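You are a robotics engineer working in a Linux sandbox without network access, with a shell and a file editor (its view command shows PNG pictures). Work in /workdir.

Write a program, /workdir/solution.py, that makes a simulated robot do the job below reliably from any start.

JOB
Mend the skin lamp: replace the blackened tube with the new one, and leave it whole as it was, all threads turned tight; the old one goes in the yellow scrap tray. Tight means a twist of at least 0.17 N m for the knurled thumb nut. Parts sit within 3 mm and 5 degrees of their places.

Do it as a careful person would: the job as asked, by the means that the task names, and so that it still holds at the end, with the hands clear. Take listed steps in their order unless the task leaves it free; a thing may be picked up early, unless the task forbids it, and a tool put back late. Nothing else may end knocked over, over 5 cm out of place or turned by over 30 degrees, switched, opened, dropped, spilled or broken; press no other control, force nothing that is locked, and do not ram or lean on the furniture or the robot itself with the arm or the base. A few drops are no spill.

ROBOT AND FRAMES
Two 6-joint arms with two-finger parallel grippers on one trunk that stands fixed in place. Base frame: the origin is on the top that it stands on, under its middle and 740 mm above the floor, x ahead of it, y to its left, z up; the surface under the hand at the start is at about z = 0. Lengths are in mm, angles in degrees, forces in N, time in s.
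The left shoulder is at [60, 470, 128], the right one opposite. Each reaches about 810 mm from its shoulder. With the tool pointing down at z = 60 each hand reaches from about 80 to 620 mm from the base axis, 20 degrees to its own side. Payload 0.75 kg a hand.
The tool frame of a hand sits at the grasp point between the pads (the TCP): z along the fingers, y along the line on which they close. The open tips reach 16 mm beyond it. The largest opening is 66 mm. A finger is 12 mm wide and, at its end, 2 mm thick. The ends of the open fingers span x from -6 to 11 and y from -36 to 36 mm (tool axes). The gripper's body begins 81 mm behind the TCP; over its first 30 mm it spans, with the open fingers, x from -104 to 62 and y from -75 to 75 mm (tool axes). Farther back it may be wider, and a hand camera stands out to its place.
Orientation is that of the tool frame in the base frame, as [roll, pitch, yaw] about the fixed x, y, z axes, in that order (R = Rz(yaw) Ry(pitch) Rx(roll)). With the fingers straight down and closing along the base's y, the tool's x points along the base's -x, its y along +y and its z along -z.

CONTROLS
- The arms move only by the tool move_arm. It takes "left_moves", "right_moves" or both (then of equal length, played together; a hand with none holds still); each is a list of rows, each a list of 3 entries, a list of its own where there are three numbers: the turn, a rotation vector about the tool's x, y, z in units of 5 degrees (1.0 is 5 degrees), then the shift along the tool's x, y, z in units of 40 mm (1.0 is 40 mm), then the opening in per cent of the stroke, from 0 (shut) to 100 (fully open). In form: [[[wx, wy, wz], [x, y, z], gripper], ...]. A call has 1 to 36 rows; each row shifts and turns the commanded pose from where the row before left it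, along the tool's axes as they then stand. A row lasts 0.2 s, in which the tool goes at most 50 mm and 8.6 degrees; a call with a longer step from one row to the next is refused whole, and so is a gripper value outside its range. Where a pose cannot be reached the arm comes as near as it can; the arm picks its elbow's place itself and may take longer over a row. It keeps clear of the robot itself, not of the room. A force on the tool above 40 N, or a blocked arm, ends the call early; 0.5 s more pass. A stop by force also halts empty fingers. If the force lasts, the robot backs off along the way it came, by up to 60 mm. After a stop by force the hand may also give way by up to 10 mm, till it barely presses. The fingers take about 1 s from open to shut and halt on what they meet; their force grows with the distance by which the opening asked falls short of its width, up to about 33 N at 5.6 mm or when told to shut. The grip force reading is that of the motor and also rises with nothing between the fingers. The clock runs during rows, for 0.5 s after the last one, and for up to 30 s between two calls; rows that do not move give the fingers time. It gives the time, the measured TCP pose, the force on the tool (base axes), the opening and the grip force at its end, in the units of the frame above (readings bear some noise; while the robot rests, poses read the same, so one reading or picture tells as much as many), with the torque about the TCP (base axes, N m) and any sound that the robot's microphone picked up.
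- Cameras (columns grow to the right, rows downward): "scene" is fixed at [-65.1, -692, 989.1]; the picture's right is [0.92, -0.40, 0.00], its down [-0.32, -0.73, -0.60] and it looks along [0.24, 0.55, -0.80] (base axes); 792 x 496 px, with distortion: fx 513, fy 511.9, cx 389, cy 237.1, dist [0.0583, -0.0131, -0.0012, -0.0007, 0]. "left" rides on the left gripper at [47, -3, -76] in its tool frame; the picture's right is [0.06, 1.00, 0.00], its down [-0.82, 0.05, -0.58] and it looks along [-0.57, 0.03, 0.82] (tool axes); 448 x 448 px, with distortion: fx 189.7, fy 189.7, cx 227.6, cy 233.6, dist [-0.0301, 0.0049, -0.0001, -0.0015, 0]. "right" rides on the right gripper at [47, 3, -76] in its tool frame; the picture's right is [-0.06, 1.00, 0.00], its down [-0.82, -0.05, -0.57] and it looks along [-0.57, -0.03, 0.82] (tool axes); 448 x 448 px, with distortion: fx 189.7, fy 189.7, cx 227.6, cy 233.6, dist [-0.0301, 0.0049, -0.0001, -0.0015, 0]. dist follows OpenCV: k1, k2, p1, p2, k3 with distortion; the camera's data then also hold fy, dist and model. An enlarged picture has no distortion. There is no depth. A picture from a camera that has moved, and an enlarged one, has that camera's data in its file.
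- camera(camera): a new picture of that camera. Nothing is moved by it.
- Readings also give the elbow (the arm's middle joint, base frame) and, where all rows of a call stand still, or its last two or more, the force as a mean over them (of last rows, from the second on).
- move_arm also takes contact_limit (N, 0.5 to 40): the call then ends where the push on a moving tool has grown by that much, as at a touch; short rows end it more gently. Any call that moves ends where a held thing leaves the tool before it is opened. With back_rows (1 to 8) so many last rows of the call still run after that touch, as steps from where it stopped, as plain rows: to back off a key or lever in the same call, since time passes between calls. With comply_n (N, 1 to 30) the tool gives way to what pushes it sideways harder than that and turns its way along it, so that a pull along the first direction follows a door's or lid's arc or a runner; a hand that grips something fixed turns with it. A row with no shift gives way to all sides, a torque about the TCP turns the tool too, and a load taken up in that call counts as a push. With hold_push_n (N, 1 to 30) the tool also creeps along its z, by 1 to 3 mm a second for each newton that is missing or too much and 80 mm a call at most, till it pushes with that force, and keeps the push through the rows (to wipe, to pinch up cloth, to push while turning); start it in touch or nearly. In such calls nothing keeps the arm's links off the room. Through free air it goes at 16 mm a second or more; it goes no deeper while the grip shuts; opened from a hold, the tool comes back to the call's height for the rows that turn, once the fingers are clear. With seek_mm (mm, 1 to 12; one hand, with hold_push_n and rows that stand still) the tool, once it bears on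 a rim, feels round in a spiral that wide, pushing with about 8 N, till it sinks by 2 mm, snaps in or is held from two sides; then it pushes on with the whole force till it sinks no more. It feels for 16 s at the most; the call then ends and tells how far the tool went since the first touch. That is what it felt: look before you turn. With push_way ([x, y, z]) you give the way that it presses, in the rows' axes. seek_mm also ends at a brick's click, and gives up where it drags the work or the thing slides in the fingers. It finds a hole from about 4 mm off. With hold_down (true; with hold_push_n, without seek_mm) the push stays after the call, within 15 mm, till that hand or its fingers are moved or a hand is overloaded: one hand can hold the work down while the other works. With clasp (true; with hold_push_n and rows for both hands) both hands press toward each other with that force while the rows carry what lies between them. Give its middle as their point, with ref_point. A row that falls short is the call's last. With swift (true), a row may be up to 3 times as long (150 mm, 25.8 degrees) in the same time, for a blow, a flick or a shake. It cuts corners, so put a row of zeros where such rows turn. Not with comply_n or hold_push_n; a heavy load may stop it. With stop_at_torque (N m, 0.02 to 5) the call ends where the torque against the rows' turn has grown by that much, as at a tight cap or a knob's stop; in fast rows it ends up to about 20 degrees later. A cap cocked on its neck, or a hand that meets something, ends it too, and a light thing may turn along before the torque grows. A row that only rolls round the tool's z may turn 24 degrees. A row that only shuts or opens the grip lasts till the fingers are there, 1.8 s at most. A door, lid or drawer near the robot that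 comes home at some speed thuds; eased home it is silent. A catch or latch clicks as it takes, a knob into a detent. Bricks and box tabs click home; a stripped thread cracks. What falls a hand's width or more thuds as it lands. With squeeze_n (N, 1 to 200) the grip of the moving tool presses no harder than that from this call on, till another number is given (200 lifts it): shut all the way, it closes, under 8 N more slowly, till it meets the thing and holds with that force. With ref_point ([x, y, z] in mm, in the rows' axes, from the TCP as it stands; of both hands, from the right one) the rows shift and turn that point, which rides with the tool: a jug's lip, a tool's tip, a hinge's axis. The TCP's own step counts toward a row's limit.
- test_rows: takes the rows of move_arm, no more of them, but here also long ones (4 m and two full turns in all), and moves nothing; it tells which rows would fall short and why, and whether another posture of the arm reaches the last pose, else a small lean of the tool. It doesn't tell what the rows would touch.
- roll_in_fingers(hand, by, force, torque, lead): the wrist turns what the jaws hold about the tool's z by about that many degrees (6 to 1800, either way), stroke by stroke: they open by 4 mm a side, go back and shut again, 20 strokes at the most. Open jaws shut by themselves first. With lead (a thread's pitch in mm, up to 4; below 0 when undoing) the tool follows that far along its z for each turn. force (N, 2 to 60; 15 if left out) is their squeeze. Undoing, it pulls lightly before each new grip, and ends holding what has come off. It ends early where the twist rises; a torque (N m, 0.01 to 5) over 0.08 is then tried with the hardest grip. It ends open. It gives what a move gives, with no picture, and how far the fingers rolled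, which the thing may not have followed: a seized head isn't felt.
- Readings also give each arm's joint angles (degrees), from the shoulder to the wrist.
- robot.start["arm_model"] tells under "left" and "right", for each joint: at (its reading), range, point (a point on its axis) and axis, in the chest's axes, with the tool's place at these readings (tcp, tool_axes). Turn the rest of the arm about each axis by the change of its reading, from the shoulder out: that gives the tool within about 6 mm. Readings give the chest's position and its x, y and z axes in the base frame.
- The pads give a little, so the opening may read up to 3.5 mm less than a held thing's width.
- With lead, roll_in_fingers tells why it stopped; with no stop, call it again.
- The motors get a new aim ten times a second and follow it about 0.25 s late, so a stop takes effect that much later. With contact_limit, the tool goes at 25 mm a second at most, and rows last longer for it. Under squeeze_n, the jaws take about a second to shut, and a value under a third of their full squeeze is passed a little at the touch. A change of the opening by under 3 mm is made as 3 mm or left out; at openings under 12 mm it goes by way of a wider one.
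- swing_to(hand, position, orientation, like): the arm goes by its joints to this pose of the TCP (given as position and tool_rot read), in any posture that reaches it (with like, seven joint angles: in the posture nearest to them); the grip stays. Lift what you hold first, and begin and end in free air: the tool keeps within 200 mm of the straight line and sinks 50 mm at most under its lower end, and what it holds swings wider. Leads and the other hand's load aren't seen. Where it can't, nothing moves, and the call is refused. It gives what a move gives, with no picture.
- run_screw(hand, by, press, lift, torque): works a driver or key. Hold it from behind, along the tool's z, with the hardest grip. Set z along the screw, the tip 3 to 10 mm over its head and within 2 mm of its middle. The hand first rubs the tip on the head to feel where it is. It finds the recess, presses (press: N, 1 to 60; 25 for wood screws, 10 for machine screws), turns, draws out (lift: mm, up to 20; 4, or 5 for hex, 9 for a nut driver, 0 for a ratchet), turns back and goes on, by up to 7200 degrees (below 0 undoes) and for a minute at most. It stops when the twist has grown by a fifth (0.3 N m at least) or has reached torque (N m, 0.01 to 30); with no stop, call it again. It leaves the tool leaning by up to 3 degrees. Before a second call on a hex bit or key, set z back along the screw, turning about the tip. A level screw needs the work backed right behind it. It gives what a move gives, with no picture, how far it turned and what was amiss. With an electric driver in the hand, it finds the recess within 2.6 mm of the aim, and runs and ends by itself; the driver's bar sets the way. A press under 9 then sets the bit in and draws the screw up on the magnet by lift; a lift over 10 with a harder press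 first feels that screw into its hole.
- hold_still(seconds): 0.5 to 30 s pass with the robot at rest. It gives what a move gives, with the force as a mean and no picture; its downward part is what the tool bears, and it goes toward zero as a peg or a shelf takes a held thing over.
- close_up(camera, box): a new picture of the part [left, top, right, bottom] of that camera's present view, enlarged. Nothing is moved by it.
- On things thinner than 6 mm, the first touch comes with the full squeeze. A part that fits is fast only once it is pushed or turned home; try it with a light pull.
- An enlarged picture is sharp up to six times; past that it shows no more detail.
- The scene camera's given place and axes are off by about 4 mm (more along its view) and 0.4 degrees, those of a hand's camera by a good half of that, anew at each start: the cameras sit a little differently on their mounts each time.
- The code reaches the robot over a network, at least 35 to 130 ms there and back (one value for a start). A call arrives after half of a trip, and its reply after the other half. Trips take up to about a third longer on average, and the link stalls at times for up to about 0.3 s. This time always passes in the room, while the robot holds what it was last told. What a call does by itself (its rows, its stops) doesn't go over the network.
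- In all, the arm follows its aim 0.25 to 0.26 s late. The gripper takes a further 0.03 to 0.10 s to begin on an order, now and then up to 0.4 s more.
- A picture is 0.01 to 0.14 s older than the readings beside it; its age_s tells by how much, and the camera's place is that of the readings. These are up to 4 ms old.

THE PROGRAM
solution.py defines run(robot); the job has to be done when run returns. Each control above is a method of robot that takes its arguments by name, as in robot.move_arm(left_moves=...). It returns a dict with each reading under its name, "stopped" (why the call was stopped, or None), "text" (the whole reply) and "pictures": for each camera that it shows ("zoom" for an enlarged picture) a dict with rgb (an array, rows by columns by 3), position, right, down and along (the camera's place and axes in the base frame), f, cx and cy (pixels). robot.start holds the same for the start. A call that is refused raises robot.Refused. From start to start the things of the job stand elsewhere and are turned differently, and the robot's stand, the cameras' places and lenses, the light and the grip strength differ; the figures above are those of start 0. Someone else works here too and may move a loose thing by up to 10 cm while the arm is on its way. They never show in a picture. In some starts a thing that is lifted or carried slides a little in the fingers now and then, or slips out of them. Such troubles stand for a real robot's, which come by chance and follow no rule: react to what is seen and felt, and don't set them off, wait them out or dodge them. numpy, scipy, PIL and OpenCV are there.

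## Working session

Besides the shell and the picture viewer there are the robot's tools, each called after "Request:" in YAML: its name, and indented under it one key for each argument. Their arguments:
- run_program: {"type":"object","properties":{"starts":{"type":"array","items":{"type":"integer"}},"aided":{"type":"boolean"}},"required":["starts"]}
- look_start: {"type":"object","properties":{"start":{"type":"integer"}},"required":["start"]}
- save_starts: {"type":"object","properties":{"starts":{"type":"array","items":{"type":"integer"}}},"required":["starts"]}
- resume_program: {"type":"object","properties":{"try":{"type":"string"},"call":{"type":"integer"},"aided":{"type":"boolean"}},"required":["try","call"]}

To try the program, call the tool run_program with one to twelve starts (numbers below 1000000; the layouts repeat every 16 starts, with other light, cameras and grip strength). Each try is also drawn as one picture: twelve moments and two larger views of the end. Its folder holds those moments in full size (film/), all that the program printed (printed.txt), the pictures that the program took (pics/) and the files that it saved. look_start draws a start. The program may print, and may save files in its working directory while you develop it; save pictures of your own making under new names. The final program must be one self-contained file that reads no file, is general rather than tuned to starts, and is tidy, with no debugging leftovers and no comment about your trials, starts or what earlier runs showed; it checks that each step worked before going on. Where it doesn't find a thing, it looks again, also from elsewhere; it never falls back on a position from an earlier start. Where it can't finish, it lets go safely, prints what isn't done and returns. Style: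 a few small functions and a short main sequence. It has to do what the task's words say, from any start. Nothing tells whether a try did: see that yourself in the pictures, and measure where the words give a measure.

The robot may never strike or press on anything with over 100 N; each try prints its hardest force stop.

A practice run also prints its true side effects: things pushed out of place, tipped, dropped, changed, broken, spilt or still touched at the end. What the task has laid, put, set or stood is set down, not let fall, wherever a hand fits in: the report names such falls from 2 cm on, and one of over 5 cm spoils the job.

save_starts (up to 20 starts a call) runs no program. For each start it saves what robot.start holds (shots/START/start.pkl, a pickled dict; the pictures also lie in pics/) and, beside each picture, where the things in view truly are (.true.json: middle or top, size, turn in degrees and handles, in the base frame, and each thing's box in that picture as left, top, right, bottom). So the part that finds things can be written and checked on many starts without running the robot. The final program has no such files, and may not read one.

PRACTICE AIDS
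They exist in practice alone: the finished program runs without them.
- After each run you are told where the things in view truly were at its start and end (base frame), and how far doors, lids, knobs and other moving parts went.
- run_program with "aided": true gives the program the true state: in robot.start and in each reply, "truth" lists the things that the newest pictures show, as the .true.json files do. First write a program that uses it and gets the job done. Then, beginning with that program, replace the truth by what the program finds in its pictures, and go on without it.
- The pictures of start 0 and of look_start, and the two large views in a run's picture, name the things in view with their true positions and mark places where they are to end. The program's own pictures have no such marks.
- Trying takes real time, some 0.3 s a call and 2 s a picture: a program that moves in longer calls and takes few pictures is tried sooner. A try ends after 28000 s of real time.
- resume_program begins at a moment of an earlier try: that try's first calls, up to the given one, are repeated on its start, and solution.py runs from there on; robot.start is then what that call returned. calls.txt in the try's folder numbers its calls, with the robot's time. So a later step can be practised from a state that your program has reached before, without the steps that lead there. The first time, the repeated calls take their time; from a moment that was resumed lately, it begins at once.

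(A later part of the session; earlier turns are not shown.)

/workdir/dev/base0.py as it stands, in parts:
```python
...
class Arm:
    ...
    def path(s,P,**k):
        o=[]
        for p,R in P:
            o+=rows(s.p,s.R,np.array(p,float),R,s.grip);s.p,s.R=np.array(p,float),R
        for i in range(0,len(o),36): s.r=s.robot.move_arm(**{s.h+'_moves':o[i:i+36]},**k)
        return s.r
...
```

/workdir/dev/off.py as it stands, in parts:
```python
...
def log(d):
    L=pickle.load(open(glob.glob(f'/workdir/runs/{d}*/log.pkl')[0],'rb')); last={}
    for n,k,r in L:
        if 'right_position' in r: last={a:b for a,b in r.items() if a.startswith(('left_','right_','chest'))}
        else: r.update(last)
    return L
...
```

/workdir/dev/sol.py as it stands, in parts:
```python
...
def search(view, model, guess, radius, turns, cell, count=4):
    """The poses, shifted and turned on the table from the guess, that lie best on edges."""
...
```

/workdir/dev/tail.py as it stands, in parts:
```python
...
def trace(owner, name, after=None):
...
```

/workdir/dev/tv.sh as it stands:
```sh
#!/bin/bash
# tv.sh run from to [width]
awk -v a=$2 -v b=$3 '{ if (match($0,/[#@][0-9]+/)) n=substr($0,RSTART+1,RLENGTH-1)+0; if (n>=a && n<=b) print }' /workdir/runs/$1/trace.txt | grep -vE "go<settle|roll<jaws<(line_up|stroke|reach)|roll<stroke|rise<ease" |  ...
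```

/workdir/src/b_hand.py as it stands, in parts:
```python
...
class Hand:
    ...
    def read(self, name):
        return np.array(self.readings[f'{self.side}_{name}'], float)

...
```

```bash
cd /workdir && dev/tv.sh 024_start41 283 327 180; python - <<'E'
import sys; sys.path.insert(0,'/workdir/dev')
from off import *
L=log('024_start43'); print(L[543][2]['text'][-900:])
E
```

```text
 @283 cover 20 [131.9,-129.6,0.7,0.1,0.2,90.2] [(294,0.74),(40,0.1)] [([131,-132,43],-89,0)]
== run_down_nut [87] #283
== put_on_nut [87] #283
== pick_nut [87] #283
== nut_heading [] #283
#285 r go<travel<line_up [194.1,25,104.3] J -14.5 F [-3.6,-15,-2.6] w 66.0 
 @286 nut 20 [192.6,26,-2.4,-0.1,-0,90] [(59,0.74)] [([192,22,8],-157,0),([218,-285,8],-164,0)]
 @290 nut 20 [192.3,24.9,-0.5,-0,0.1,90] [(60,0.75)] [([192,22,8],-157,0),([218,-285,8],-164,0)]
 @292 nut 20 [192.5,24.9,-0.3,-0.1,0.1,90] [(60,0.75)] [([192,22,8],-157,0),([218,-285,8],-164,0)]
 lined nut [-0.54 -0.08 -2.5 -0.16 -0.31 0.01] tilt [1.74 0.16 0. ] sag -3.4 
#294 r go<lower<reach [193.7,26.1,12.8] J -13.7 F [-0.6,-0.6,0.7] w 34.0 row 14 T 
 short -0.5 [ 1.16 1.22 -0.5 0.14 -0.01 -0.2 ]
#295 r roll<jaws<grip [195.1,25.3,12.8] J -13.7 F [3.6,15.1,2.5] w 23.1 
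#296 r go<travel<line_up [129.9,-41.2,88.8] J -148.0 F [2.2,14.2,-1.7] w 23.1 
 @297 nut 10 [130.6,-40.8,76.2,1.2,0.8,-129.8] [(54,0.87)] [([131,-42,84],-19,1),([218,-285,8],-164,0)]
 @297 lamp 20 [130.2,-129.9,-0,0.1,0.1,90.1] [(162,0.6),(71,0.33)] [([132,-200,28],-89,0)]
 @302 nut 10 [131.4,-42.4,65.9,-0.4,-0.2,-129.4] [(55,0.89)] [([131,-44,73],-19,1),([218,-285,8],-164,0)]
 @302 lamp 20 [130.3,-130.1,0.3,0,0,90.2] [(144,0.6),(24,0.12)] [([132,-200,28],-89,0)]
 @304 nut 10 [129.8,-43.2,61.1,0,-0.1,-129.7] [(50,0.81)] [([130,-44,69],-19,0),([218,-285,8],-164,0)]
 @304 lamp 20 [130.8,-130.6,0.2,-0.1,0.2,90.2] [(141,0.59),(22,0.11)] [([132,-200,28],-89,0)]
 @306 nut 10 [130.7,-43.1,62.5,-0,-0.1,-129.6] [(47,0.76)] [([131,-44,70],-19,0),([218,-285,8],-164,0)]
 @306 lamp 20 [130.9,-130.2,0.1,0.1,-0.1,90.2] [(141,0.58),(20,0.1)] [([132,-200,28],-89,0)]
 lined lamp [ 0.34 0.08 0.34 0.06 0.23 -0.04] tilt [1.54 0.17 0. ] sag -2.8 held [1.4,0.1,15.6,-0.4,0.3,179.8]
#307 r go<lower<put_on_nut [129.9,-44.8,68.8] J -148.3 F [-1,-3.5,-1.8] w 23.1 row 5 T 
#308 r go<lower<put_on_nut [130.1,-44.1,68.7] J -148.3 F [0.7,4,3.1] w 23.1 row 4 T 
#309 r go<lower<put_on_nut [130.1,-44.1,68.8] J -147.8 F [1.3,5.8,4.1] w 23.1 row 5 T 
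 short 5.0 [ 0.74 0.18 5.04 0.19 0.38 -0.23]
#310 r push<put_on_nut<run_down_nut [131.5,-42.1,65.2] J -146.6 F [1.6,0.5,11.7] w 22.8 {'hold_push_n': 8,'seek_mm': 3} ['the right tool went since the first touch: [1,2,-3.6]']
#313 r roll<jaws<release [131.5,-42,65.3] J -146.6 F [-1.1,-2.3,0.1] w 35.0 
#314 r go<rise<release [124.6,-44.8,91.1] J -147.0 F [-0.1,0.6,-6.5] w 35.0 
== straddle_nut [87,1] #314
 @320 lamp 20 [130.5,-131.6,-0.6,0.1,0.2,90.2] [(176,0.5),(116,0.39)] [([132,-202,28],-89,0)]
 @325 lamp 20 [130.9,-131.8,0.3,0,-0.1,90.2] [(187,0.52),(124,0.41)] [([132,-202,28],-89,0)]
 lined lamp [-0.53 -0.04 1.13 0.03 0.01 0.06] tilt [1.47 0.29 0. ] sag -2.9 
 @326 nut 3 None [] [([126,45,12],-122,90),([218,-285,8],-164,0)]
!! TROUBLE ("the nut isn't on its stud",) #326
#327 r roll<jaws<release [129.9,-44.9,88.2] J -148.8 F [-0.1,1.8,4.2] w 66.0 
clock: 1019.2
left_position: [297.3, 472.6, 319.5]
left_tool_rot: [-177.9, 2.5, 179.9]
left_contact_force: [0.3, 0.6, 2.7]
left_mean force: [1.48, 0.6, 2.02]
left_moment: [-0.07, 0.27, -0.03]
left_width: 24.2
left_grasp_force: 0.1
left_joint angles: [-2.5, -22.0, 0.0, 94.5, 2.3, 105.2, -2.1]
left_elbow: [2.8, 466.9, 427.7]
right_position: [80.7, -72.9, 65.9]
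right_tool_rot: [-179.4, 3.8, 57.0]
right_contact_force: [1.6, 4.8, 2.3]
right_mean force: [0.59, 4.19, 3.51]
right_moment: [-0.33, 0.06, 0.0]
right_width: 33.9
right_grasp_force: 0.1
right_joint angles: [85.9, 16.0, 0.0, 100.6, 2.5, 66.4, -152.2]
right_elbow: [70.0, -330.0, 400.1]
right joints allow a turn about the tool's z of: [70.0, -20.0]
chest position: [0.0, 0.3, 128.0]
chest axes: [[1.0, 0.0, 0.0], [0.0, 1.0, 0.0], [0.0, 0.0, 1.0]]
```

```bash
cd /workdir && cat > dev/nutt.py <<'E'
import sys,re; sys.path.insert(0,'/workdir/dev')
from off import *
for run in sys.argv[1:]:
    L=log(run); T=open(f'/workdir/runs/{run}/trace.txt').read().split('\n'); on=False
    for l in T:
        m=re.match(r'  #(\d+) \S+ r (\S+)',l)
        if not m: continue
        i=int(m[1]); name=m[2]
        if 'lower<put_on_nut' in name and not on: on=True; print(); print(run[-2:],i,end=': '); idx=[i-1,i]
        else: idx=[i]
        if on and 'ease' not in name:
          for i in idx:
            r=L[i][2]; p=np.array(r['right_position']); t=r['truth']
            c=[o for o in t if 'cover' in o['name']][0]; n=min([o for o in t if 'nut' in o['name']],key=lambda o:np.linalg.norm(o['centre']-p))
            a=np.radians(c['yaw']); st=min([np.array(c['centre'][:2])+s*87*np.array([np.cos(a),np.sin(a)]) for s in (1,-1)],key=lambda s:np.linalg.norm(s-p[:2]))
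            d=np.array(n['centre'][:2])-st
            nm='push' if 'push' in name else 'low' if 'lower' in name else 'open' if 'jaws' in name else 'rise'
            print(f"{nm}[{p[2]:.0f}]({d[0]:.0f},{d[1]:.0f},{n['centre'][2]:.0f},t{n['tilt']})",end=' ')
          if 'rise<release' in name or 'back_off' in name: on=False
E
python dev/nutt.py 024_start4{1,2,3,4,5,6,7}
```

```text
41 307: low[75](2,1,70,t0) low[69](2,0,64,t0) low[69](2,1,64,t0) low[69](2,1,64,t0) push[65](3,4,62,t22) open[92](-3,91,12,t90) rise[100](-3,91,12,t90) rise[88](-3,91,12,t90) rise[88](-3,91,12,t90) rise[86](-3,91,12,t90) rise[87](-3,91,12,t90) rise[85](-3,91,12,t90) rise[88](-3,91,12,t90) rise[88](-3,91,12,t90) rise[310](85,-65,8,t0) rise[302](85,-65,8,t0) rise[309](-3,91,12,t90) open[309](-3,91,12,t90) rise[91](-3,91,12,t90) rise[67](-3,91,12,t90) rise[65](-3,91,12,t90) rise[60](-3,91,12,t90) open[60](-3,91,12,t90) low[18](-3,91,12,t90) open[17](-4,92,12,t90) rise[86](146,-416,78,t89) rise[82](169,-509,74,t89) rise[50](174,-515,42,t91) low[21](172,-513,12,t90) low[21](172,-513,12,t90) low[21](172,-513,12,t91) rise[326](172,-513,12,t90) open[326](172,-513,12,t90) rise[103](172,-513,12,t90) rise[57](172,-513,12,t90) rise[60](172,-513,12,t90) rise[58](172,-513,12,t90) open[58](172,-513,12,t90) low[16](172,-513,12,t90) low[16](172,-513,12,t90) low[16](172,-513,12,t90) open[16](169,-513,12,t90) rise[46](165,-518,43,t8) rise[45](166,-520,42,t8) low[14](168,-524,11,t7) rise[323](167,-526,8,t0) open[323](167,-526,8,t0) rise[103](167,-526,8,t0) rise[38](167,-526,8,t0) rise[41](167,-526,8,t0) rise[40](167,-526,8,t0) rise[37](167,-526,8,t0) rise[38](167,-526,8,t0) rise[40](167,-526,8,t0) open[39](167,-526,8,t0) low[32](167,-526,8,t0) low[32](166,-525,8,t1) low[32](166,-524,8,t0) open[32](166,-524,8,t0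) open[65](166,-524,8,t0) rise[50](166,-524,8,t0) rise[41](166,-524,8,t0) rise[38](166,-524,8,t0) rise[38](166,-524,8,t0) rise[37](166,-524,8,t0) rise[37](166,-524,8,t0) rise[38](166,-524,8,t0) rise[38](166,-524,8,t0) open[38](166,-524,8,t0) low[16](166,-524,8,t0) low[16](166,-524,8,t0) low[16](166,-524,8,t0) open[16](165,-524,8,t0) rise[85](4,-3,80,t2) rise[85](4,-2,80,t2) rise[78](-1,3,73,t1) rise[75](1,-4,70,t0) rise[74](-0,-1,69,t0) rise[73](2,-5,68,t0) rise[74](1,-3,69,t1) low[69](2,-2,64,t1) low[69](1,-4,64,t1) low[69](1,-5,64,t1) push[63](-0,1,59,t0) open[94](-0,1,59,t0) rise[100](-0,1,59,t0) rise[88](-0,1,59,t0) rise[86](-0,1,59,t0) rise[87](-0,1,59,t0) rise[86](-0,1,59,t0) rise[89](-0,1,59,t0) rise[86](-0,1,59,t0) open[86](-0,1,59,t0) low[65](-0,1,59,t0) open[65](-0,1,59,t0) rise[63](-0,1,59,t0) open[62](-1,1,59,t0) rise[61](-1,1,58,t0) open[61](-1,1,58,t0) rise[60](-1,1,58,t0) open[60](-1,2,58,t0) rise[59](-1,2,58,t0) open[59](-1,2,58,t0) rise[60](-1,2,58,t0) open[60](-1,1,58,t0) rise[59](-1,1,57,t0) open[59](-1,1,57,t0) rise[59](-1,1,57,t0) open[60](0,1,57,t0) rise[59](-1,1,56,t0) open[59](-1,1,56,t0) rise[60](-1,1,56,t0) open[61](-1,2,56,t0) rise[60](-1,1,55,t0) open[60](-1,1,55,t0) rise[61](-1,1,55,t0) open[61](-1,2,55,t0) rise[61](-1,1,55,t0) open[62](-1,1,55,t0) rise[62](-1,1,55,t0) open[62](-1,1,55,t0) rise[62](-1,1,54,t0) open[62](-1,1,54,t0) rise[63](-1,1,54,t0) open[63](-1,1,54,t0) rise[63](-2,1,54,t0) open[102](-1,1,53,t0) rise[106](-1,1,53,t0) rise[106](-1,1,53,t0) rise[90](-1,1,53,t0) rise[85](-1,1,53,t0) rise[85](-1,1,53,t0) rise[322](-1,1,53,t0) rise[322](-1,1,53,t0) open[322](-1,1,53,t0) rise[326](-1,1,53,t0) rise[107](-1,1,53,t0) rise[85](-1,1,53,t0) rise[84](-1,1,53,t0) rise[84](-1,1,53,t0) rise[322](-1,1,53,t0) rise[321](-1,1,53,t0) open[321](-1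,1,53,t0) rise[325](-1,1,53,t0) rise[106](-1,1,53,t0) rise[84](-1,1,53,t0) rise[84](-1,1,53,t0) rise[85](-1,1,53,t0) rise[323](-1,1,53,t0) rise[323](-1,1,53,t0) open[323](-1,1,53,t0) rise[326](-1,1,53,t0) rise[104](-1,1,53,t0) rise[84](-1,1,53,t0) rise[86](-1,1,53,t0) open[86](-1,1,53,t0) low[62](-1,1,53,t0) open[62](0,1,53,t0) rise[62](-1,1,53,t0) rise[62](-1,1,53,t0) rise[62](-1,1,53,t0) rise[62](-1,1,53,t0) rise[62](-1,1,53,t0) rise[62](-1,1,53,t0) rise[62](-1,1,53,t0) rise[62](-1,1,53,t0) rise[62](-1,1,53,t0) rise[62](-1,1,53,t0) rise[62](-1,1,53,t0) rise[62](-1,1,53,t0) rise[62](-1,1,53,t0) rise[62](-1,1,53,t0) rise[62](-1,2,53,t0) rise[62](-1,2,53,t0) rise[62](-1,1,53,t0) rise[62](-1,1,53,t0) rise[62](-1,1,53,t0) rise[62](-1,1,53,t0) rise[62](-1,1,53,t0) open[87](-1,1,53,t0) rise[101](88,-53,8,t0) rise[46](88,-53,8,t0) rise[42](88,-53,8,t0) rise[41](88,-53,8,t0) rise[43](88,-53,8,t0) rise[41](88,-53,8,t0) rise[43](88,-53,8,t0) rise[42](88,-53,8,t0) rise[43](88,-53,8,t0) rise[43](88,-53,8,t0) rise[43](88,-53,8,t0) rise[43](88,-53,8,t0) rise[44](88,-53,8,t0) open[44](88,-53,8,t0) low[15](88,-53,8,t0) open[15](87,-53,8,t0) rise[90](-3,-8,84,t0) rise[81](2,5,75,t1) rise[76](1,0,70,t0) rise[77](2,-2,71,t0) rise[76](2,-1,70,t1) rise[76](1,-1,70,t1) rise[77](1,-1,71,t1) rise[75](2,-1,69,t1) rise[77](1,-1,71,t1) low[70](1,-2,64,t1) low[70](1,-2,64,t1) low[70](1,-3,64,t1) push[59](0,-9,58,t57) open[94](-4,-8,57,t60) rise[96](-4,-8,57,t60) rise[88](-4,-8,57,t60) rise[89](-4,-8,57,t60) rise[307](-4,-8,57,t60) rise[314](-4,-8,57,t60) open[314](-4,-8,57,t60) rise[104](-4,-8,57,t60) rise[63](-4,-8,57,t60) rise[63](-4,-8,57,t60) rise[63](-4,-8,57,t60) open[62](-3,-7,57,t62) low[57](-3,-8,58,t75) low[56](-3,-8,58,t73) low[56](-3,-8,58,t73) low[55](-2,-8,58,t73) low[53](-2,-8,58,t74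) low[53](-2,-8,58,t72) low[52](-2,-8,58,t73) low[51](-2,-8,58,t71) rise[309](-6,-24,37,t133) rise[314](-6,-24,37,t133) open[314](-6,-24,37,t133) rise[102](-6,-24,37,t133) rise[64](-6,-24,37,t133) rise[63](-6,-24,37,t133) rise[93](-6,-24,37,t133) rise[68](-6,-24,37,t133) rise[63](-6,-24,37,t133) rise[95](-6,-24,37,t133) rise[99](-6,-24,37,t133) rise[310](-6,-24,37,t133) rise[309](-6,-24,37,t133) rise[313](-6,-24,37,t133) open[313](-6,-24,37,t133) rise[67](-6,-24,37,t133) rise[64](-6,-24,37,t133) rise[64](-6,-24,37,t133) rise[65](-6,-24,37,t133) rise[62](-6,-24,37,t133) rise[64](-6,-24,37,t133) rise[64](-6,-24,37,t133) rise[63](-6,-24,37,t133) rise[63](-6,-24,37,t133) open[62](-6,-24,37,t133) low[59](-6,-24,37,t133) low[59](-6,-24,37,t133) low[59](-6,-24,37,t133) rise[310](-6,-25,37,t132) rise[311](-6,-25,37,t132) open[311](-6,-25,37,t132) rise[106](-6,-25,37,t132) rise[64](-6,-25,37,t132) rise[63](-6,-25,37,t132) rise[63](-6,-25,37,t132) rise[63](-6,-25,37,t132) rise[64](-6,-25,37,t132) rise[64](-6,-25,37,t132) rise[62](-6,-25,37,t132) rise[96](-6,-25,37,t132) rise[98](-6,-25,37,t132) rise[98](-6,-25,37,t132) rise[311](-6,-25,37,t132) rise[311](-6,-25,37,t132) rise[313](-6,-25,37,t132) open[313](-6,-25,37,t132) rise[103](-6,-25,37,t132) rise[62](-6,-25,37,t132) rise[95](-6,-25,37,t132) rise[98](-6,-25,37,t132) rise[98](-6,-25,37,t132) rise[98](-6,-25,37,t132) rise[98](-6,-25,37,t132) rise[98](-6,-25,37,t132) rise[98](-6,-25,37,t132) rise[69](-6,-25,37,t132) rise[63](-6,-25,37,t132) rise[316](-6,-25,37,t132) 
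42 307: low[75](-0,0,69,t0) low[66](1,0,59,t0) open[101](1,-1,59,t0) rise[100](1,-1,59,t0) rise[91](1,-1,59,t0) rise[88](1,-1,59,t0) open[87](1,-1,59,t0) low[67](1,-1,59,t0) low[64](1,-1,59,t0) open[64](1,-1,59,t0) rise[63](1,-1,59,t0) open[63](1,-1,59,t0) rise[62](1,-1,58,t0) open[61](1,-1,58,t0) rise[61](1,-1,58,t0) open[61](2,0,58,t0) rise[61](0,0,58,t0) open[61](0,0,58,t0) rise[62](0,0,58,t0) open[62](0,0,58,t0) rise[62](1,0,57,t0) open[62](1,0,57,t0) rise[63](1,0,57,t0) open[63](1,0,57,t0) rise[63](1,-1,56,t0) open[63](1,-1,56,t0) rise[63](1,-1,56,t0) open[63](1,0,56,t0) rise[63](2,-1,55,t0) open[63](2,-1,55,t0) rise[64](2,-1,55,t0) open[64](1,0,55,t0) rise[64](2,0,55,t0) open[64](1,-1,55,t0) rise[64](1,-1,55,t0) open[64](1,-1,55,t0) rise[64](2,-1,54,t0) open[65](2,-1,54,t0) rise[65](2,-1,54,t0) open[65](1,-1,54,t0) rise[65](-0,0,53,t0) open[102](-0,0,53,t0) rise[107](-0,0,53,t0) rise[107](-0,0,53,t0) rise[91](-0,0,53,t0) rise[86](-0,0,53,t0) rise[88](-0,0,53,t0) rise[88](-0,0,53,t0) rise[86](-0,0,53,t0) rise[87](-0,0,53,t0) open[86](-0,0,53,t0) low[64](-0,0,53,t0) open[64](1,0,53,t0) rise[64](1,0,53,t0) rise[64](1,0,53,t0) rise[64](1,0,53,t0) rise[63](1,0,53,t0) rise[63](1,0,53,t0) rise[63](1,0,53,t0) rise[63](1,0,53,t0) rise[63](1,0,53,t0) rise[63](1,-1,53,t0) rise[64](1,-1,53,t0) rise[64](1,-1,53,t0) rise[64](1,0,53,t0) rise[64](1,0,53,t0) rise[64](1,0,53,t0) rise[63](1,0,53,t0) rise[63](1,0,53,t0) rise[63](1,0,53,t0) rise[63](1,0,53,t0) rise[63](1,0,53,t0) rise[63](1,0,53,t0) rise[63](1,0,53,t0) rise[63](1,0,53,t0) open[90](1,0,53,t0) rise[103](84,-65,8,t0) rise[44](84,-65,8,t0) rise[44](84,-65,8,t0) rise[43](84,-65,8,t0) open[43](84,-65,8,t0) low[17](84,-65,8,t0) open[17](84,-65,8,t0) rise[92](-9,-8,84,t2) rise[83](-1,4,74,t2) rise[78](-0,-0,70,t1) rise[79](-1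,-1,70,t2) rise[79](-0,-1,70,t2) rise[80](-1,-0,71,t1) rise[80](-0,-0,71,t2) low[67](1,-0,59,t0) open[103](1,-0,59,t0) rise[97](1,-0,59,t0) rise[90](1,-0,59,t0) rise[90](1,-0,59,t0) open[89](1,-0,59,t0) low[65](1,-0,59,t0) open[65](1,-0,59,t0) rise[64](1,-0,59,t0) open[64](-0,-0,59,t0) rise[63](-0,-1,58,t0) open[62](-0,-1,58,t0) rise[63](-0,-1,58,t0) open[63](-0,-0,58,t0) rise[63](1,-0,58,t0) open[63](1,-0,57,t0) rise[64](1,-0,57,t0) open[64](0,-0,57,t0) rise[64](0,-0,57,t0) open[64](0,-0,57,t0) rise[65](0,-0,57,t0) open[65](1,-0,57,t0) rise[65](1,-0,56,t0) open[65](1,-0,56,t0) rise[65](1,-0,56,t0) open[65](1,-0,56,t0) rise[65](1,-0,55,t0) open[65](1,-0,55,t0) rise[65](1,-0,55,t0) open[65](1,-1,55,t0) rise[65](0,-0,55,t0) open[65](0,-0,55,t0) rise[65](0,-0,55,t0) open[65](0,-0,55,t0) rise[65](0,-0,54,t0) open[65](0,-0,54,t0) rise[65](0,-0,54,t0) open[65](0,-0,54,t0) rise[65](0,-0,53,t0) open[103](0,-0,53,t0) rise[105](0,-0,53,t0) rise[88](0,-0,53,t0) rise[87](0,-0,53,t0) open[87](0,-0,53,t0) low[64](0,-0,53,t0) open[63](1,-0,53,t0) rise[63](1,-0,53,t0) rise[63](1,-0,53,t0) rise[63](1,-0,53,t0) rise[63](1,-0,53,t0) rise[63](1,-0,53,t0) rise[63](1,-0,53,t0) rise[63](1,-0,53,t0) rise[63](1,-0,53,t0) rise[63](1,-0,53,t0) rise[63](1,-0,53,t0) rise[63](1,-0,53,t0) rise[63](1,-0,53,t0) rise[63](1,-0,53,t0) rise[63](1,-0,53,t0) rise[63](1,-0,53,t0) rise[63](1,-0,53,t0) rise[63](1,-0,53,t0) rise[63](1,-0,53,t0) rise[63](1,-0,53,t0) rise[63](1,-0,53,t0) rise[63](1,-0,53,t0) rise[63](1,-0,53,t0) rise[62](1,-0,53,t0) rise[318](1,-0,53,t0) 
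43 426: low[79](2,1,69,t0) low[68](2,-0,59,t0) open[101](2,-0,59,t0) rise[105](2,-0,59,t0) rise[92](2,-0,59,t0) rise[91](2,-0,59,t0) rise[92](2,-0,59,t0) rise[92](2,-0,59,t0) rise[93](2,-0,59,t0) rise[92](2,-0,59,t0) rise[94](2,-0,59,t0) open[93](2,-0,59,t0) low[68](2,-0,59,t0) open[68](2,-0,59,t0) rise[69](2,-0,59,t0) open[68](1,-0,59,t0) rise[68](1,-0,59,t0) open[97](2,-0,59,t0) rise[104](2,-0,59,t0) rise[104](2,-0,59,t0) rise[91](2,-0,59,t0) open[91](2,-0,59,t0) low[69](2,-0,59,t0) open[69](2,-0,59,t0) rise[69](2,-0,59,t0) open[69](1,-0,59,t0) rise[69](1,-0,59,t0) open[98](1,-0,59,t0) rise[105](1,-0,59,t0) rise[101](1,-0,59,t0) rise[93](1,-0,59,t0) rise[93](1,-0,59,t0) rise[92](1,-0,59,t0) open[91](1,-0,59,t0) low[69](1,-0,59,t0) open[68](1,-0,59,t0) rise[68](1,-0,59,t0) open[68](1,-0,59,t0) rise[67](1,-0,59,t0) open[96](-0,-0,59,t0) rise[105](-0,-0,59,t0) rise[100](-0,-0,59,t0) rise[94](-0,-0,59,t0) rise[92](-0,-0,59,t0) rise[93](-0,-0,59,t0) open[92](-0,-0,59,t0) low[68](-0,-0,59,t0) open[68](-0,-0,59,t0) rise[68](-0,-0,59,t0) open[67](-0,-0,59,t0) rise[67](-0,-0,58,t0) open[97](1,-0,58,t0) rise[106](1,-0,58,t0) rise[102](1,-0,58,t0) rise[91](1,-0,58,t0) rise[90](1,-0,58,t0) rise[95](1,-0,58,t0) rise[92](1,-0,58,t0) rise[90](1,-0,58,t0) rise[94](1,-0,58,t0) rise[92](1,-0,58,t0) open[91](1,-0,58,t0) low[70](1,-0,58,t0) open[70](1,-0,58,t0) rise[67](1,-0,58,t0) open[67](-0,-0,58,t0) rise[67](-0,-0,58,t0) open[94](-0,1,58,t0) rise[106](-0,1,58,t0) rise[102](-0,1,58,t0) rise[92](-0,1,58,t0) open[92](-0,1,58,t0) low[67](-0,1,58,t0) open[66](-0,1,58,t0) rise[326](105,-61,8,t0) rise[321](105,-61,8,t0) 
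44 302: low[83](1,1,73,t1) low[75](1,0,64,t0) low[74](1,-1,64,t2) low[74](1,-1,64,t2) push[69](1,-2,59,t0) open[94](-1,-1,59,t0) rise[105](-1,-1,59,t0) rise[94](-1,-1,59,t0) rise[92](-1,-1,59,t0) open[91](-1,-1,59,t0) low[71](-1,-1,59,t0) open[71](-1,-1,59,t0) rise[68](-1,-1,59,t0) open[68](-1,-1,59,t0) rise[67](-2,-1,58,t0) open[66](-2,-1,58,t0) rise[67](-2,-1,58,t0) open[66](-2,-1,58,t0) rise[66](-1,-1,58,t0) open[66](-1,-1,58,t0) rise[67](-1,-1,58,t0) open[67](0,-1,58,t0) rise[67](-1,-1,57,t0) open[67](-1,-1,57,t0) rise[67](-1,-1,57,t0) open[68](0,-1,57,t0) rise[68](0,-1,57,t0) open[68](0,-1,56,t0) rise[68](0,-1,56,t0) open[68](0,-1,56,t0) rise[68](0,-1,55,t0) open[68](0,-1,55,t0) rise[69](0,-1,55,t0) open[69](0,-1,55,t0) rise[69](-2,0,55,t0) open[69](-2,0,55,t0) rise[69](-2,0,55,t0) open[69](-2,-1,55,t0) rise[69](0,-1,54,t0) open[69](0,-1,54,t0) rise[69](0,-1,54,t0) open[69](0,-1,54,t0) rise[69](0,-1,53,t0) open[104](0,-1,53,t0) rise[109](0,-1,53,t0) rise[109](0,-1,53,t0) rise[98](0,-1,53,t0) rise[93](0,-1,53,t0) rise[90](0,-1,53,t0) rise[90](0,-1,53,t0) open[90](0,-1,53,t0) low[68](0,-1,53,t0) open[68](1,-1,53,t0) rise[68](1,-1,53,t0) rise[68](1,-1,53,t0) rise[68](1,-1,53,t0) rise[68](1,-1,53,t0) rise[68](1,-1,53,t0) rise[68](1,-1,53,t0) rise[68](1,-1,53,t0) rise[68](1,-1,53,t0) rise[68](1,-1,53,t0) rise[68](1,-1,53,t0) rise[68](1,-1,53,t0) rise[68](1,-1,53,t0) rise[68](1,-1,53,t0) rise[68](1,-1,53,t0) rise[68](1,-1,53,t0) rise[68](1,-1,53,t0) rise[68](1,-1,53,t0) rise[68](1,-1,53,t0) rise[68](1,-1,53,t0) open[94](1,-1,53,t0) rise[106](88,-87,8,t0) rise[47](88,-87,8,t0) rise[44](88,-87,8,t0) rise[44](88,-87,8,t0) rise[44](88,-87,8,t0) rise[45](88,-87,8,t0) open[43](88,-87,8,t0) low[17](88,-87,8,t0) open[17](87,-87,8,t1) rise[95](-10,-5,85,t2) rise[85](0,2,74,t1) rise[82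](0,-2,71,t1) rise[81](-1,-2,70,t1) rise[81](1,-2,71,t1) rise[81](-1,0,70,t1) rise[81](-1,-1,71,t1) rise[81](-1,-1,71,t1) low[69](-1,-1,59,t0) open[104](-1,-1,59,t0) rise[100](-1,-1,59,t0) rise[93](-1,-1,59,t0) open[93](-1,-1,59,t0) low[69](-1,-1,59,t0) open[68](-1,-1,59,t0) rise[68](-1,-1,59,t0) open[68](-1,0,59,t0) rise[67](0,-1,58,t0) open[67](0,-1,58,t0) rise[67](0,-1,58,t0) open[67](-1,-1,58,t0) rise[67](1,-1,58,t0) open[67](1,-1,57,t0) rise[67](1,-1,57,t0) open[67](-1,-1,58,t0) rise[67](-1,-1,57,t0) open[67](-1,-1,57,t0) rise[67](-1,-1,57,t0) open[67](-1,-1,57,t0) rise[67](-1,-1,56,t0) open[68](-1,-1,56,t0) rise[68](-1,-1,56,t0) open[68](-1,-1,56,t0) rise[68](-1,-1,55,t0) open[68](-1,-1,55,t0) rise[68](-1,-1,55,t0) open[68](-1,-1,55,t0) rise[69](0,-1,55,t0) open[69](0,-1,54,t0) rise[69](0,-1,54,t0) open[69](0,-1,54,t0) rise[69](0,-1,54,t0) open[69](0,-1,54,t0) rise[69](0,-1,54,t0) open[69](0,-1,54,t0) rise[69](-1,-1,53,t0) open[107](-1,-1,53,t0) rise[108](-1,-1,53,t0) rise[93](-1,-1,53,t0) rise[91](-1,-1,53,t0) open[91](-1,-1,53,t0) low[67](-1,-1,53,t0) open[66](0,-1,53,t0) rise[66](0,-1,53,t0) rise[66](0,-1,53,t0) rise[66](0,-1,53,t0) rise[66](0,-1,53,t0) rise[66](0,-1,53,t0) rise[66](0,-1,53,t0) rise[66](0,-1,53,t0) rise[66](0,-1,53,t0) rise[66](0,-1,53,t0) rise[66](0,-1,53,t0) rise[65](0,-1,53,t0) rise[65](0,-1,53,t0) rise[65](0,-1,53,t0) rise[65](0,-1,53,t0) rise[65](0,-1,53,t0) rise[65](0,-1,53,t0) rise[65](0,-1,53,t0) rise[65](0,-1,53,t0) rise[320](0,-1,53,t0) 
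45 325: low[76](1,1,71,t0) low[64](0,-1,59,t0) open[98](0,0,59,t0) rise[102](0,0,59,t0) rise[89](0,0,59,t0) rise[87](0,0,59,t0) open[87](0,0,59,t0) low[64](0,0,59,t0) open[64](0,0,59,t0) rise[61](0,0,59,t0) open[61](0,0,59,t0) rise[60](0,-1,58,t0) open[60](0,-1,58,t0) rise[60](0,-1,58,t0) open[60](0,0,58,t0) rise[59](0,0,58,t0) open[59](0,0,57,t0) rise[59](0,0,57,t0) open[59](0,0,57,t0) rise[59](0,0,57,t0) open[59](0,0,57,t0) rise[59](0,0,57,t0) open[59](0,0,57,t0) rise[59](0,0,56,t0) open[59](0,0,56,t0) rise[60](0,0,56,t0) open[60](0,0,56,t0) rise[60](0,0,55,t0) open[60](0,0,55,t0) rise[61](0,0,55,t0) open[61](0,0,55,t0) rise[61](0,0,55,t0) open[61](0,0,54,t0) rise[62](0,0,54,t0) open[62](0,0,54,t0) rise[62](0,0,54,t0) open[62](0,0,54,t0) rise[63](0,0,54,t0) open[63](0,0,54,t0) rise[63](-0,0,53,t0) open[100](-0,0,53,t0) rise[105](-0,0,53,t0) rise[105](-0,0,53,t0) rise[93](-0,0,53,t0) rise[85](-0,0,53,t0) open[85](-0,0,53,t0) low[61](-0,0,53,t0) open[61](-1,0,53,t0) rise[61](-1,0,53,t0) rise[61](-1,0,53,t0) rise[61](-1,0,53,t0) rise[61](-1,1,53,t0) rise[61](-1,1,53,t0) rise[61](-1,0,53,t0) rise[61](-1,0,53,t0) rise[61](-1,0,53,t0) rise[61](-1,0,53,t0) rise[61](-1,0,53,t0) rise[61](-1,0,53,t0) rise[61](-1,0,53,t0) rise[61](-1,0,53,t0) rise[61](-1,0,53,t0) rise[61](-1,0,53,t0) rise[61](-1,0,53,t0) rise[61](-1,0,53,t0) rise[61](-1,0,53,t0) rise[61](-1,0,53,t0) rise[61](-1,0,53,t0) rise[61](-1,0,53,t0) open[85](-1,0,53,t0) rise[101](87,-59,8,t0) rise[44](87,-59,8,t0) rise[42](87,-59,8,t0) rise[40](87,-59,8,t0) rise[41](87,-59,8,t0) open[41](87,-59,8,t0) low[15](87,-59,8,t0) open[15](88,-59,8,t0) rise[91](-1,-6,84,t0) rise[81](1,5,75,t0) rise[76](0,-0,70,t1) rise[77](1,-1,71,t0) rise[77](0,-1,71,t0) low[65](0,-0,59,t0) open[102](0,-0,59,t0) rise[95](0,-0,59,t0) rise[89](0,-0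,59,t0) open[89](0,-0,59,t0) low[65](0,-0,59,t0) open[65](0,-0,59,t0) rise[65](0,-0,59,t0) open[65](0,-0,59,t0) rise[64](0,-0,58,t0) open[64](0,-0,58,t0) rise[64](0,-0,58,t0) open[64](0,-0,58,t0) rise[63](0,-0,58,t0) open[63](0,-0,57,t0) rise[63](0,-0,57,t0) open[63](0,1,57,t0) rise[63](0,-0,57,t0) open[63](0,-0,57,t0) rise[63](0,-0,57,t0) open[63](0,1,57,t0) rise[63](0,-0,56,t0) open[63](0,-0,56,t0) rise[63](0,-0,56,t0) open[63](0,-0,56,t0) rise[63](-1,-0,55,t0) open[63](-1,-0,55,t0) rise[63](-1,-0,55,t0) open[64](-1,-0,55,t0) rise[64](-1,-0,55,t0) open[64](-1,-0,55,t0) rise[64](-1,-0,55,t0) open[64](-1,-0,55,t0) rise[64](-1,-0,54,t0) open[64](-1,-0,54,t0) rise[65](-1,-0,54,t0) open[65](-1,-0,54,t0) rise[65](-1,-0,53,t0) open[105](-1,1,53,t0) rise[105](-1,1,53,t0) rise[86](-1,1,53,t0) open[85](-1,1,53,t0) low[64](-1,1,53,t0) open[63](-1,-0,53,t0) rise[63](-1,-0,53,t0) rise[63](-1,-0,53,t0) rise[63](-1,-0,53,t0) rise[63](-1,-0,53,t0) rise[63](-1,-0,53,t0) rise[62](-1,-0,53,t0) rise[62](-1,-0,53,t0) rise[62](-1,-0,53,t0) rise[63](-1,-0,53,t0) rise[63](-1,-0,53,t0) rise[63](-1,-0,53,t0) rise[62](-1,-0,53,t0) rise[62](-1,-0,53,t0) rise[62](-1,-0,53,t0) rise[62](-1,-0,53,t0) rise[62](-1,-0,53,t0) rise[62](-1,-0,53,t0) rise[62](-1,-0,53,t0) rise[62](-1,-0,53,t0) rise[62](-1,-0,53,t0) rise[62](-1,-0,53,t0) rise[62](-1,-0,53,t0) rise[62](-1,-0,53,t0) rise[317](-1,-0,53,t0) 
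46 304: low[77](-0,0,69,t0) low[72](-0,-1,64,t0) low[72](-0,0,64,t0) low[72](-0,0,64,t0) push[67](-0,-2,59,t0) open[98](-0,-2,59,t0) rise[103](-0,-2,59,t0) rise[92](-0,-2,59,t0) open[90](-0,-2,59,t0) low[67](-0,-2,59,t0) open[66](-0,-2,59,t0) rise[64](-0,-2,59,t0) open[64](1,-1,59,t0) rise[63](1,-1,58,t0) open[63](1,-1,58,t0) rise[63](1,-1,58,t0) open[63](-0,-1,58,t0) rise[63](0,-1,58,t0) open[63](0,-1,57,t0) rise[63](0,-1,57,t0) open[63](1,-1,57,t0) rise[63](-0,-1,57,t0) open[63](-0,-1,57,t0) rise[63](-0,-1,57,t0) open[63](-0,-1,57,t0) rise[63](1,-1,56,t0) open[63](-0,-1,56,t0) rise[65](-0,-1,56,t0) open[65](1,-1,56,t0) rise[66](1,-1,55,t0) open[66](1,-1,55,t0) rise[66](1,-1,55,t0) open[66](-0,0,55,t0) rise[65](1,-1,55,t0) open[65](1,-1,55,t0) rise[65](1,-1,55,t0) open[65](1,-1,55,t0) rise[65](1,-1,54,t0) open[65](1,-1,54,t0) rise[65](1,-1,54,t0) open[65](1,-1,54,t0) rise[65](1,-1,53,t0) open[102](1,-1,53,t0) rise[104](1,-1,53,t0) rise[104](1,-1,53,t0) rise[96](1,-1,53,t0) rise[87](1,-1,53,t0) rise[88](1,-1,53,t0) open[87](1,-1,53,t0) low[65](1,-1,53,t0) open[63](-0,-1,53,t0) rise[63](-0,-1,53,t0) rise[63](-0,-1,53,t0) rise[63](-0,-1,53,t0) rise[63](-0,-1,53,t0) rise[63](-0,0,53,t0) rise[63](-0,-1,53,t0) rise[63](-0,-1,53,t0) rise[63](-0,-1,53,t0) rise[63](-0,-1,53,t0) rise[63](-0,-1,53,t0) rise[63](-0,-1,53,t0) rise[63](-0,-1,53,t0) rise[63](-0,-1,53,t0) rise[63](-0,-1,53,t0) rise[63](-0,-1,53,t0) rise[63](-0,-1,53,t0) rise[63](-0,-1,53,t0) rise[63](-0,-1,53,t0) rise[63](-0,-1,53,t0) open[92](-0,-1,53,t0) rise[102](85,-68,8,t0) rise[48](85,-68,8,t0) rise[43](85,-68,8,t0) rise[43](85,-68,8,t0) rise[45](85,-68,8,t0) rise[43](85,-68,8,t0) rise[44](85,-68,8,t0) rise[44](85,-68,8,t0) open[44](85,-68,8,t0) low[17](85,-68,8,t0) open[17](85,-68,8,t0) rise[94](-13,-5,86,t1) rise[82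](0,2,74,t1) rise[78](-1,-1,69,t1) rise[78](-1,-2,70,t1) rise[79](-1,-2,71,t1) rise[79](0,-2,71,t1) rise[79](0,-1,71,t1) rise[80](-2,-1,72,t1) rise[79](-2,-0,71,t1) rise[78](0,-2,70,t1) rise[80](0,-1,72,t1) rise[78](-2,-1,70,t1) rise[79](-1,-1,71,t1) low[70](-1,-1,61,t2) open[107](-1,-1,59,t0) rise[98](-1,-1,59,t0) rise[90](-1,-1,59,t0) open[90](-1,-1,59,t0) low[67](-1,-1,59,t0) open[67](-1,-1,59,t0) rise[64](-1,-1,59,t0) open[64](-1,-1,59,t0) rise[63](-1,-1,58,t0) open[63](-1,-1,58,t0) rise[63](-1,-1,58,t0) open[63](-1,-1,58,t0) rise[62](-2,-1,58,t0) open[62](-2,-0,57,t0) rise[63](-2,-0,57,t0) open[63](-0,-1,57,t0) rise[63](-1,-1,57,t0) open[64](-1,-1,57,t0) rise[65](-1,-1,57,t0) open[65](-1,-1,57,t0) rise[65](-1,-1,56,t0) open[65](-1,-1,56,t0) rise[67](-1,-1,56,t0) open[67](-1,-1,56,t0) rise[67](-1,-1,55,t0) open[67](-1,-1,55,t0) rise[67](-1,-1,55,t0) open[67](-1,-1,55,t0) rise[67](-1,-0,55,t0) open[67](-1,-1,55,t0) rise[67](-1,-1,55,t0) open[67](-1,-1,55,t0) rise[67](-1,-1,54,t0) open[67](-1,-1,54,t0) rise[67](-1,-1,54,t0) open[67](-1,-0,54,t0) rise[67](-1,-1,53,t0) open[103](-1,-1,53,t0) rise[106](-1,-1,53,t0) rise[90](-1,-1,53,t0) rise[88](-1,-1,53,t0) rise[88](-1,-1,53,t0) open[87](-1,-1,53,t0) low[66](-1,-1,53,t0) open[65](0,-1,53,t0) rise[65](0,-1,53,t0) rise[65](0,-1,53,t0) rise[65](0,-1,53,t0) rise[65](0,-1,53,t0) rise[65](0,-1,53,t0) rise[65](0,-1,53,t0) rise[65](0,-1,53,t0) rise[65](0,-1,53,t0) rise[65](0,-1,53,t0) rise[65](0,-1,53,t0) rise[65](0,-1,53,t0) rise[65](0,-1,53,t0) rise[65](0,-1,53,t0) rise[65](0,-1,53,t0) rise[65](0,-1,53,t0) rise[65](0,-1,53,t0) rise[65](0,-1,53,t0) rise[65](0,-1,53,t0) rise[65](0,-1,53,t0) rise[65](0,-1,53,t0) rise[65](0,-1,53,t0) rise[65](0,-1,53,t0) rise[65](0,-1,53,t0) rise[320](0,-1,53,t0) 
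47 323: low[77](1,0,69,t0) low[72](1,0,64,t0) low[72](1,0,64,t0) low[72](1,0,64,t0) push[67](-1,-1,59,t0) open[98](-1,-1,59,t0) rise[103](-1,-1,59,t0) rise[92](-1,-1,59,t0) rise[91](-1,-1,59,t0) rise[90](-1,-1,59,t0) open[90](-1,-1,59,t0) low[66](-1,-1,59,t0) open[66](-1,-1,59,t0) rise[63](-1,-1,59,t0) open[63](-0,0,59,t0) rise[62](-0,0,58,t0) open[62](-0,0,58,t0) rise[62](-0,0,58,t0) open[62](-1,-1,58,t0) rise[62](-0,-1,58,t0) open[62](-0,-1,57,t0) rise[62](-0,-1,57,t0) open[62](-0,0,57,t0) rise[62](-1,0,57,t0) open[62](-1,-1,57,t0) rise[62](1,-1,57,t0) open[62](-0,-1,57,t0) rise[62](-1,0,57,t0) open[62](-1,0,56,t0) rise[62](-1,0,56,t0) open[62](-1,0,56,t0) rise[63](-1,-1,56,t0) open[63](-2,-1,55,t0) rise[63](-2,-1,55,t0) open[64](-1,0,55,t0) rise[64](-0,0,55,t0) open[64](-0,0,55,t0) rise[65](-0,0,55,t0) open[65](-2,0,55,t0) rise[65](-0,0,54,t0) open[66](-0,0,54,t0) rise[66](-0,0,54,t0) open[66](-2,0,54,t0) rise[66](-0,0,53,t0) open[106](-0,0,53,t0) rise[109](-0,0,53,t0) rise[109](-0,0,53,t0) rise[93](-0,0,53,t0) rise[89](-0,0,53,t0) rise[90](-0,0,53,t0) open[89](-0,0,53,t0) low[65](-0,0,53,t0) open[65](-0,0,53,t0) rise[65](-0,0,53,t0) rise[65](-0,0,53,t0) rise[65](-0,0,53,t0) rise[65](-0,0,53,t0) rise[65](-0,0,53,t0) rise[65](-0,0,53,t0) rise[65](-0,0,53,t0) rise[65](-0,0,53,t0) rise[65](-0,0,53,t0) rise[65](-0,0,53,t0) rise[65](-0,0,53,t0) rise[65](-0,0,53,t0) rise[65](-0,0,53,t0) rise[65](-0,0,53,t0) rise[65](-0,0,53,t0) rise[65](-0,0,53,t0) rise[65](-0,0,53,t0) rise[65](-0,0,53,t0) rise[65](-0,0,53,t0) rise[65](-0,0,53,t0) rise[65](-0,0,53,t0) open[90](-0,0,53,t0) rise[102](81,-48,8,t0) rise[50](81,-48,8,t0) rise[43](81,-48,8,t0) rise[44](81,-48,8,t0) open[43](81,-48,8,t0) low[17](81,-48,8,t0) open[17](81,-48,8,t0) rise[93](1,-6,85,t1) rise[83](0,6,75,t1) rise[77](-1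,-0,69,t1) rise[80](-1,-1,72,t1) rise[80](-2,-0,71,t1) rise[78](-1,-1,70,t1) rise[80](-2,-1,72,t1) low[71](0,-0,62,t1) low[69](0,-0,60,t0) open[104](0,-0,59,t0) rise[100](0,-0,59,t0) rise[90](0,-0,59,t0) open[89](0,-0,59,t0) low[68](0,-0,59,t0) open[67](0,-0,59,t0) rise[67](0,-0,59,t0) open[67](0,-0,59,t0) rise[66](0,-0,58,t0) open[66](0,-0,58,t0) rise[65](0,-0,58,t0) open[65](0,-0,58,t0) rise[64](0,-0,57,t0) open[64](0,-0,57,t0) rise[64](0,-0,57,t0) open[64](0,-0,58,t0) rise[64](0,-0,57,t0) open[64](0,-0,57,t0) rise[65](0,-0,57,t0) open[65](1,-0,57,t0) rise[65](1,-0,56,t0) open[65](1,-0,56,t0) rise[66](1,-0,56,t0) open[66](1,-0,56,t0) rise[66](1,-0,55,t0) open[66](1,-0,55,t0) rise[67](1,-0,55,t0) open[67](1,-0,55,t0) rise[67](1,-0,55,t0) open[67](1,-0,55,t0) rise[67](1,-0,55,t0) open[67](1,-0,55,t0) rise[67](1,-0,54,t0) open[67](1,-0,54,t0) rise[67](1,-0,54,t0) open[67](1,-0,54,t0) rise[67](1,1,53,t0) open[103](1,1,53,t0) rise[107](1,1,53,t0) rise[90](1,1,53,t0) rise[89](1,1,53,t0) rise[89](1,1,53,t0) open[88](1,1,53,t0) low[65](1,1,53,t0) open[65](0,1,53,t0) rise[65](0,1,53,t0) rise[65](0,1,53,t0) rise[65](0,1,53,t0) rise[65](0,1,53,t0) rise[65](0,1,53,t0) rise[65](0,1,53,t0) rise[65](0,1,53,t0) rise[65](0,1,53,t0) rise[65](0,1,53,t0) rise[65](0,1,53,t0) rise[65](0,1,53,t0) rise[65](0,1,53,t0) rise[65](0,1,53,t0) rise[65](0,1,53,t0) rise[65](0,1,53,t0) rise[65](0,1,53,t0) rise[65](0,1,53,t0) rise[65](0,1,53,t0) rise[65](0,1,53,t0) rise[65](0,1,53,t0) rise[65](0,1,53,t0) rise[65](0,1,53,t0) rise[318](0,1,53,t0) 
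```

```bash
cd /workdir && cat > dev/nutt.py <<'E'
import sys,re; sys.path.insert(0,'/workdir/dev')
import numpy as np
np.set_printoptions(precision=1,suppress=True)
vec=lambda s:np.array([float(x) for x in re.findall(r'-?\d+\.?\d*',s)])
for run in sys.argv[1:]:
    T=open(f'/workdir/runs/{run}/trace.txt').read().split('\n')
    for k,l in enumerate(T):
        if l.startswith('  short') and 'lower<put_on_nut' in T[k-1]:
            g=vec(l[l.index('['):]); p=vec(re.search(r'\[.*?\]',T[k-1])[0]); lined=[x for x in T[:k] if 'lined' in x][-1]
            h=vec(lined[lined.index('held'):]); l0=vec(re.search(r'\[.*?\]',lined)[0])
            after=vec(re.search(r'\[.*?\]',T[k+1])[0])-p+g[:3] if 'push' in T[k+1] else ''
            print(run[-2:],'A' if p[1]>-130 else 'B','hover',l0[:2],'low',g[:3],'seek',after,'held',h[:2])
E
python dev/nutt.py 024_start4{1,2,3,4,5,6,7} | head -20
```

```text
41 A hover [0.3 0.1] low [0.7 0.2 5. ] seek [2.1 2.2 1.4] held [1.4 0.1]
41 A hover [-0.1  0.1] low [-0.8 -2.   5.6] seek [-3.2  5.3 -0.7] held [2.5 0.2]
41 B hover [0.4 0.2] low [-0.  -2.2  4.9] seek [-1.3 -2.9 -6.1] held [-1.4 -0.1]
42 A hover [-0.2 -0.3] low [-0.1 -1.7  0.6] seek  held [0.8 0.1]
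42 B hover [0.5 0.2] low [ 1.   0.2 -0.6] seek  held [-0.2 -0. ]
43 A hover [ 0.4 -0.2] low [ 0.4 -0.5 -0.4] seek  held [-2.  -0.1]
44 A hover [ 0.1 -0.1] low [ 0.2 -1.1  4.5] seek [ 0.4  1.  -1. ] held [-2.2  0.1]
44 B hover [-0.2  0.5] low [-0.2  0.4 -0.9] seek  held [-0.6 -0.1]
45 A hover [0.3 0.3] low [-0.2 -0.  -0.4] seek  held [ 2. -0.]
45 B hover [ 0. -0.] low [ 0.2  0.4 -0.5] seek  held [-0.2 -0. ]
46 A hover [ 0.  -0.2] low [-0.1 -0.5  4.6] seek [ 0.6 -1.5 -0.9] held [0.  0.1]
46 B hover [0.2 0.1] low [-0.4  0.2  1.4] seek  held [-0.8 -0.1]
47 A hover [ 0.4 -0.3] low [ 0.7 -1.3  5.1] seek [ 0.4 -8.8 -0.4] held [0.4 0.1]
47 B hover [-0.5 -0.1] low [0.8 0.1 0.8] seek  held [ 0.1 -0. ]
```

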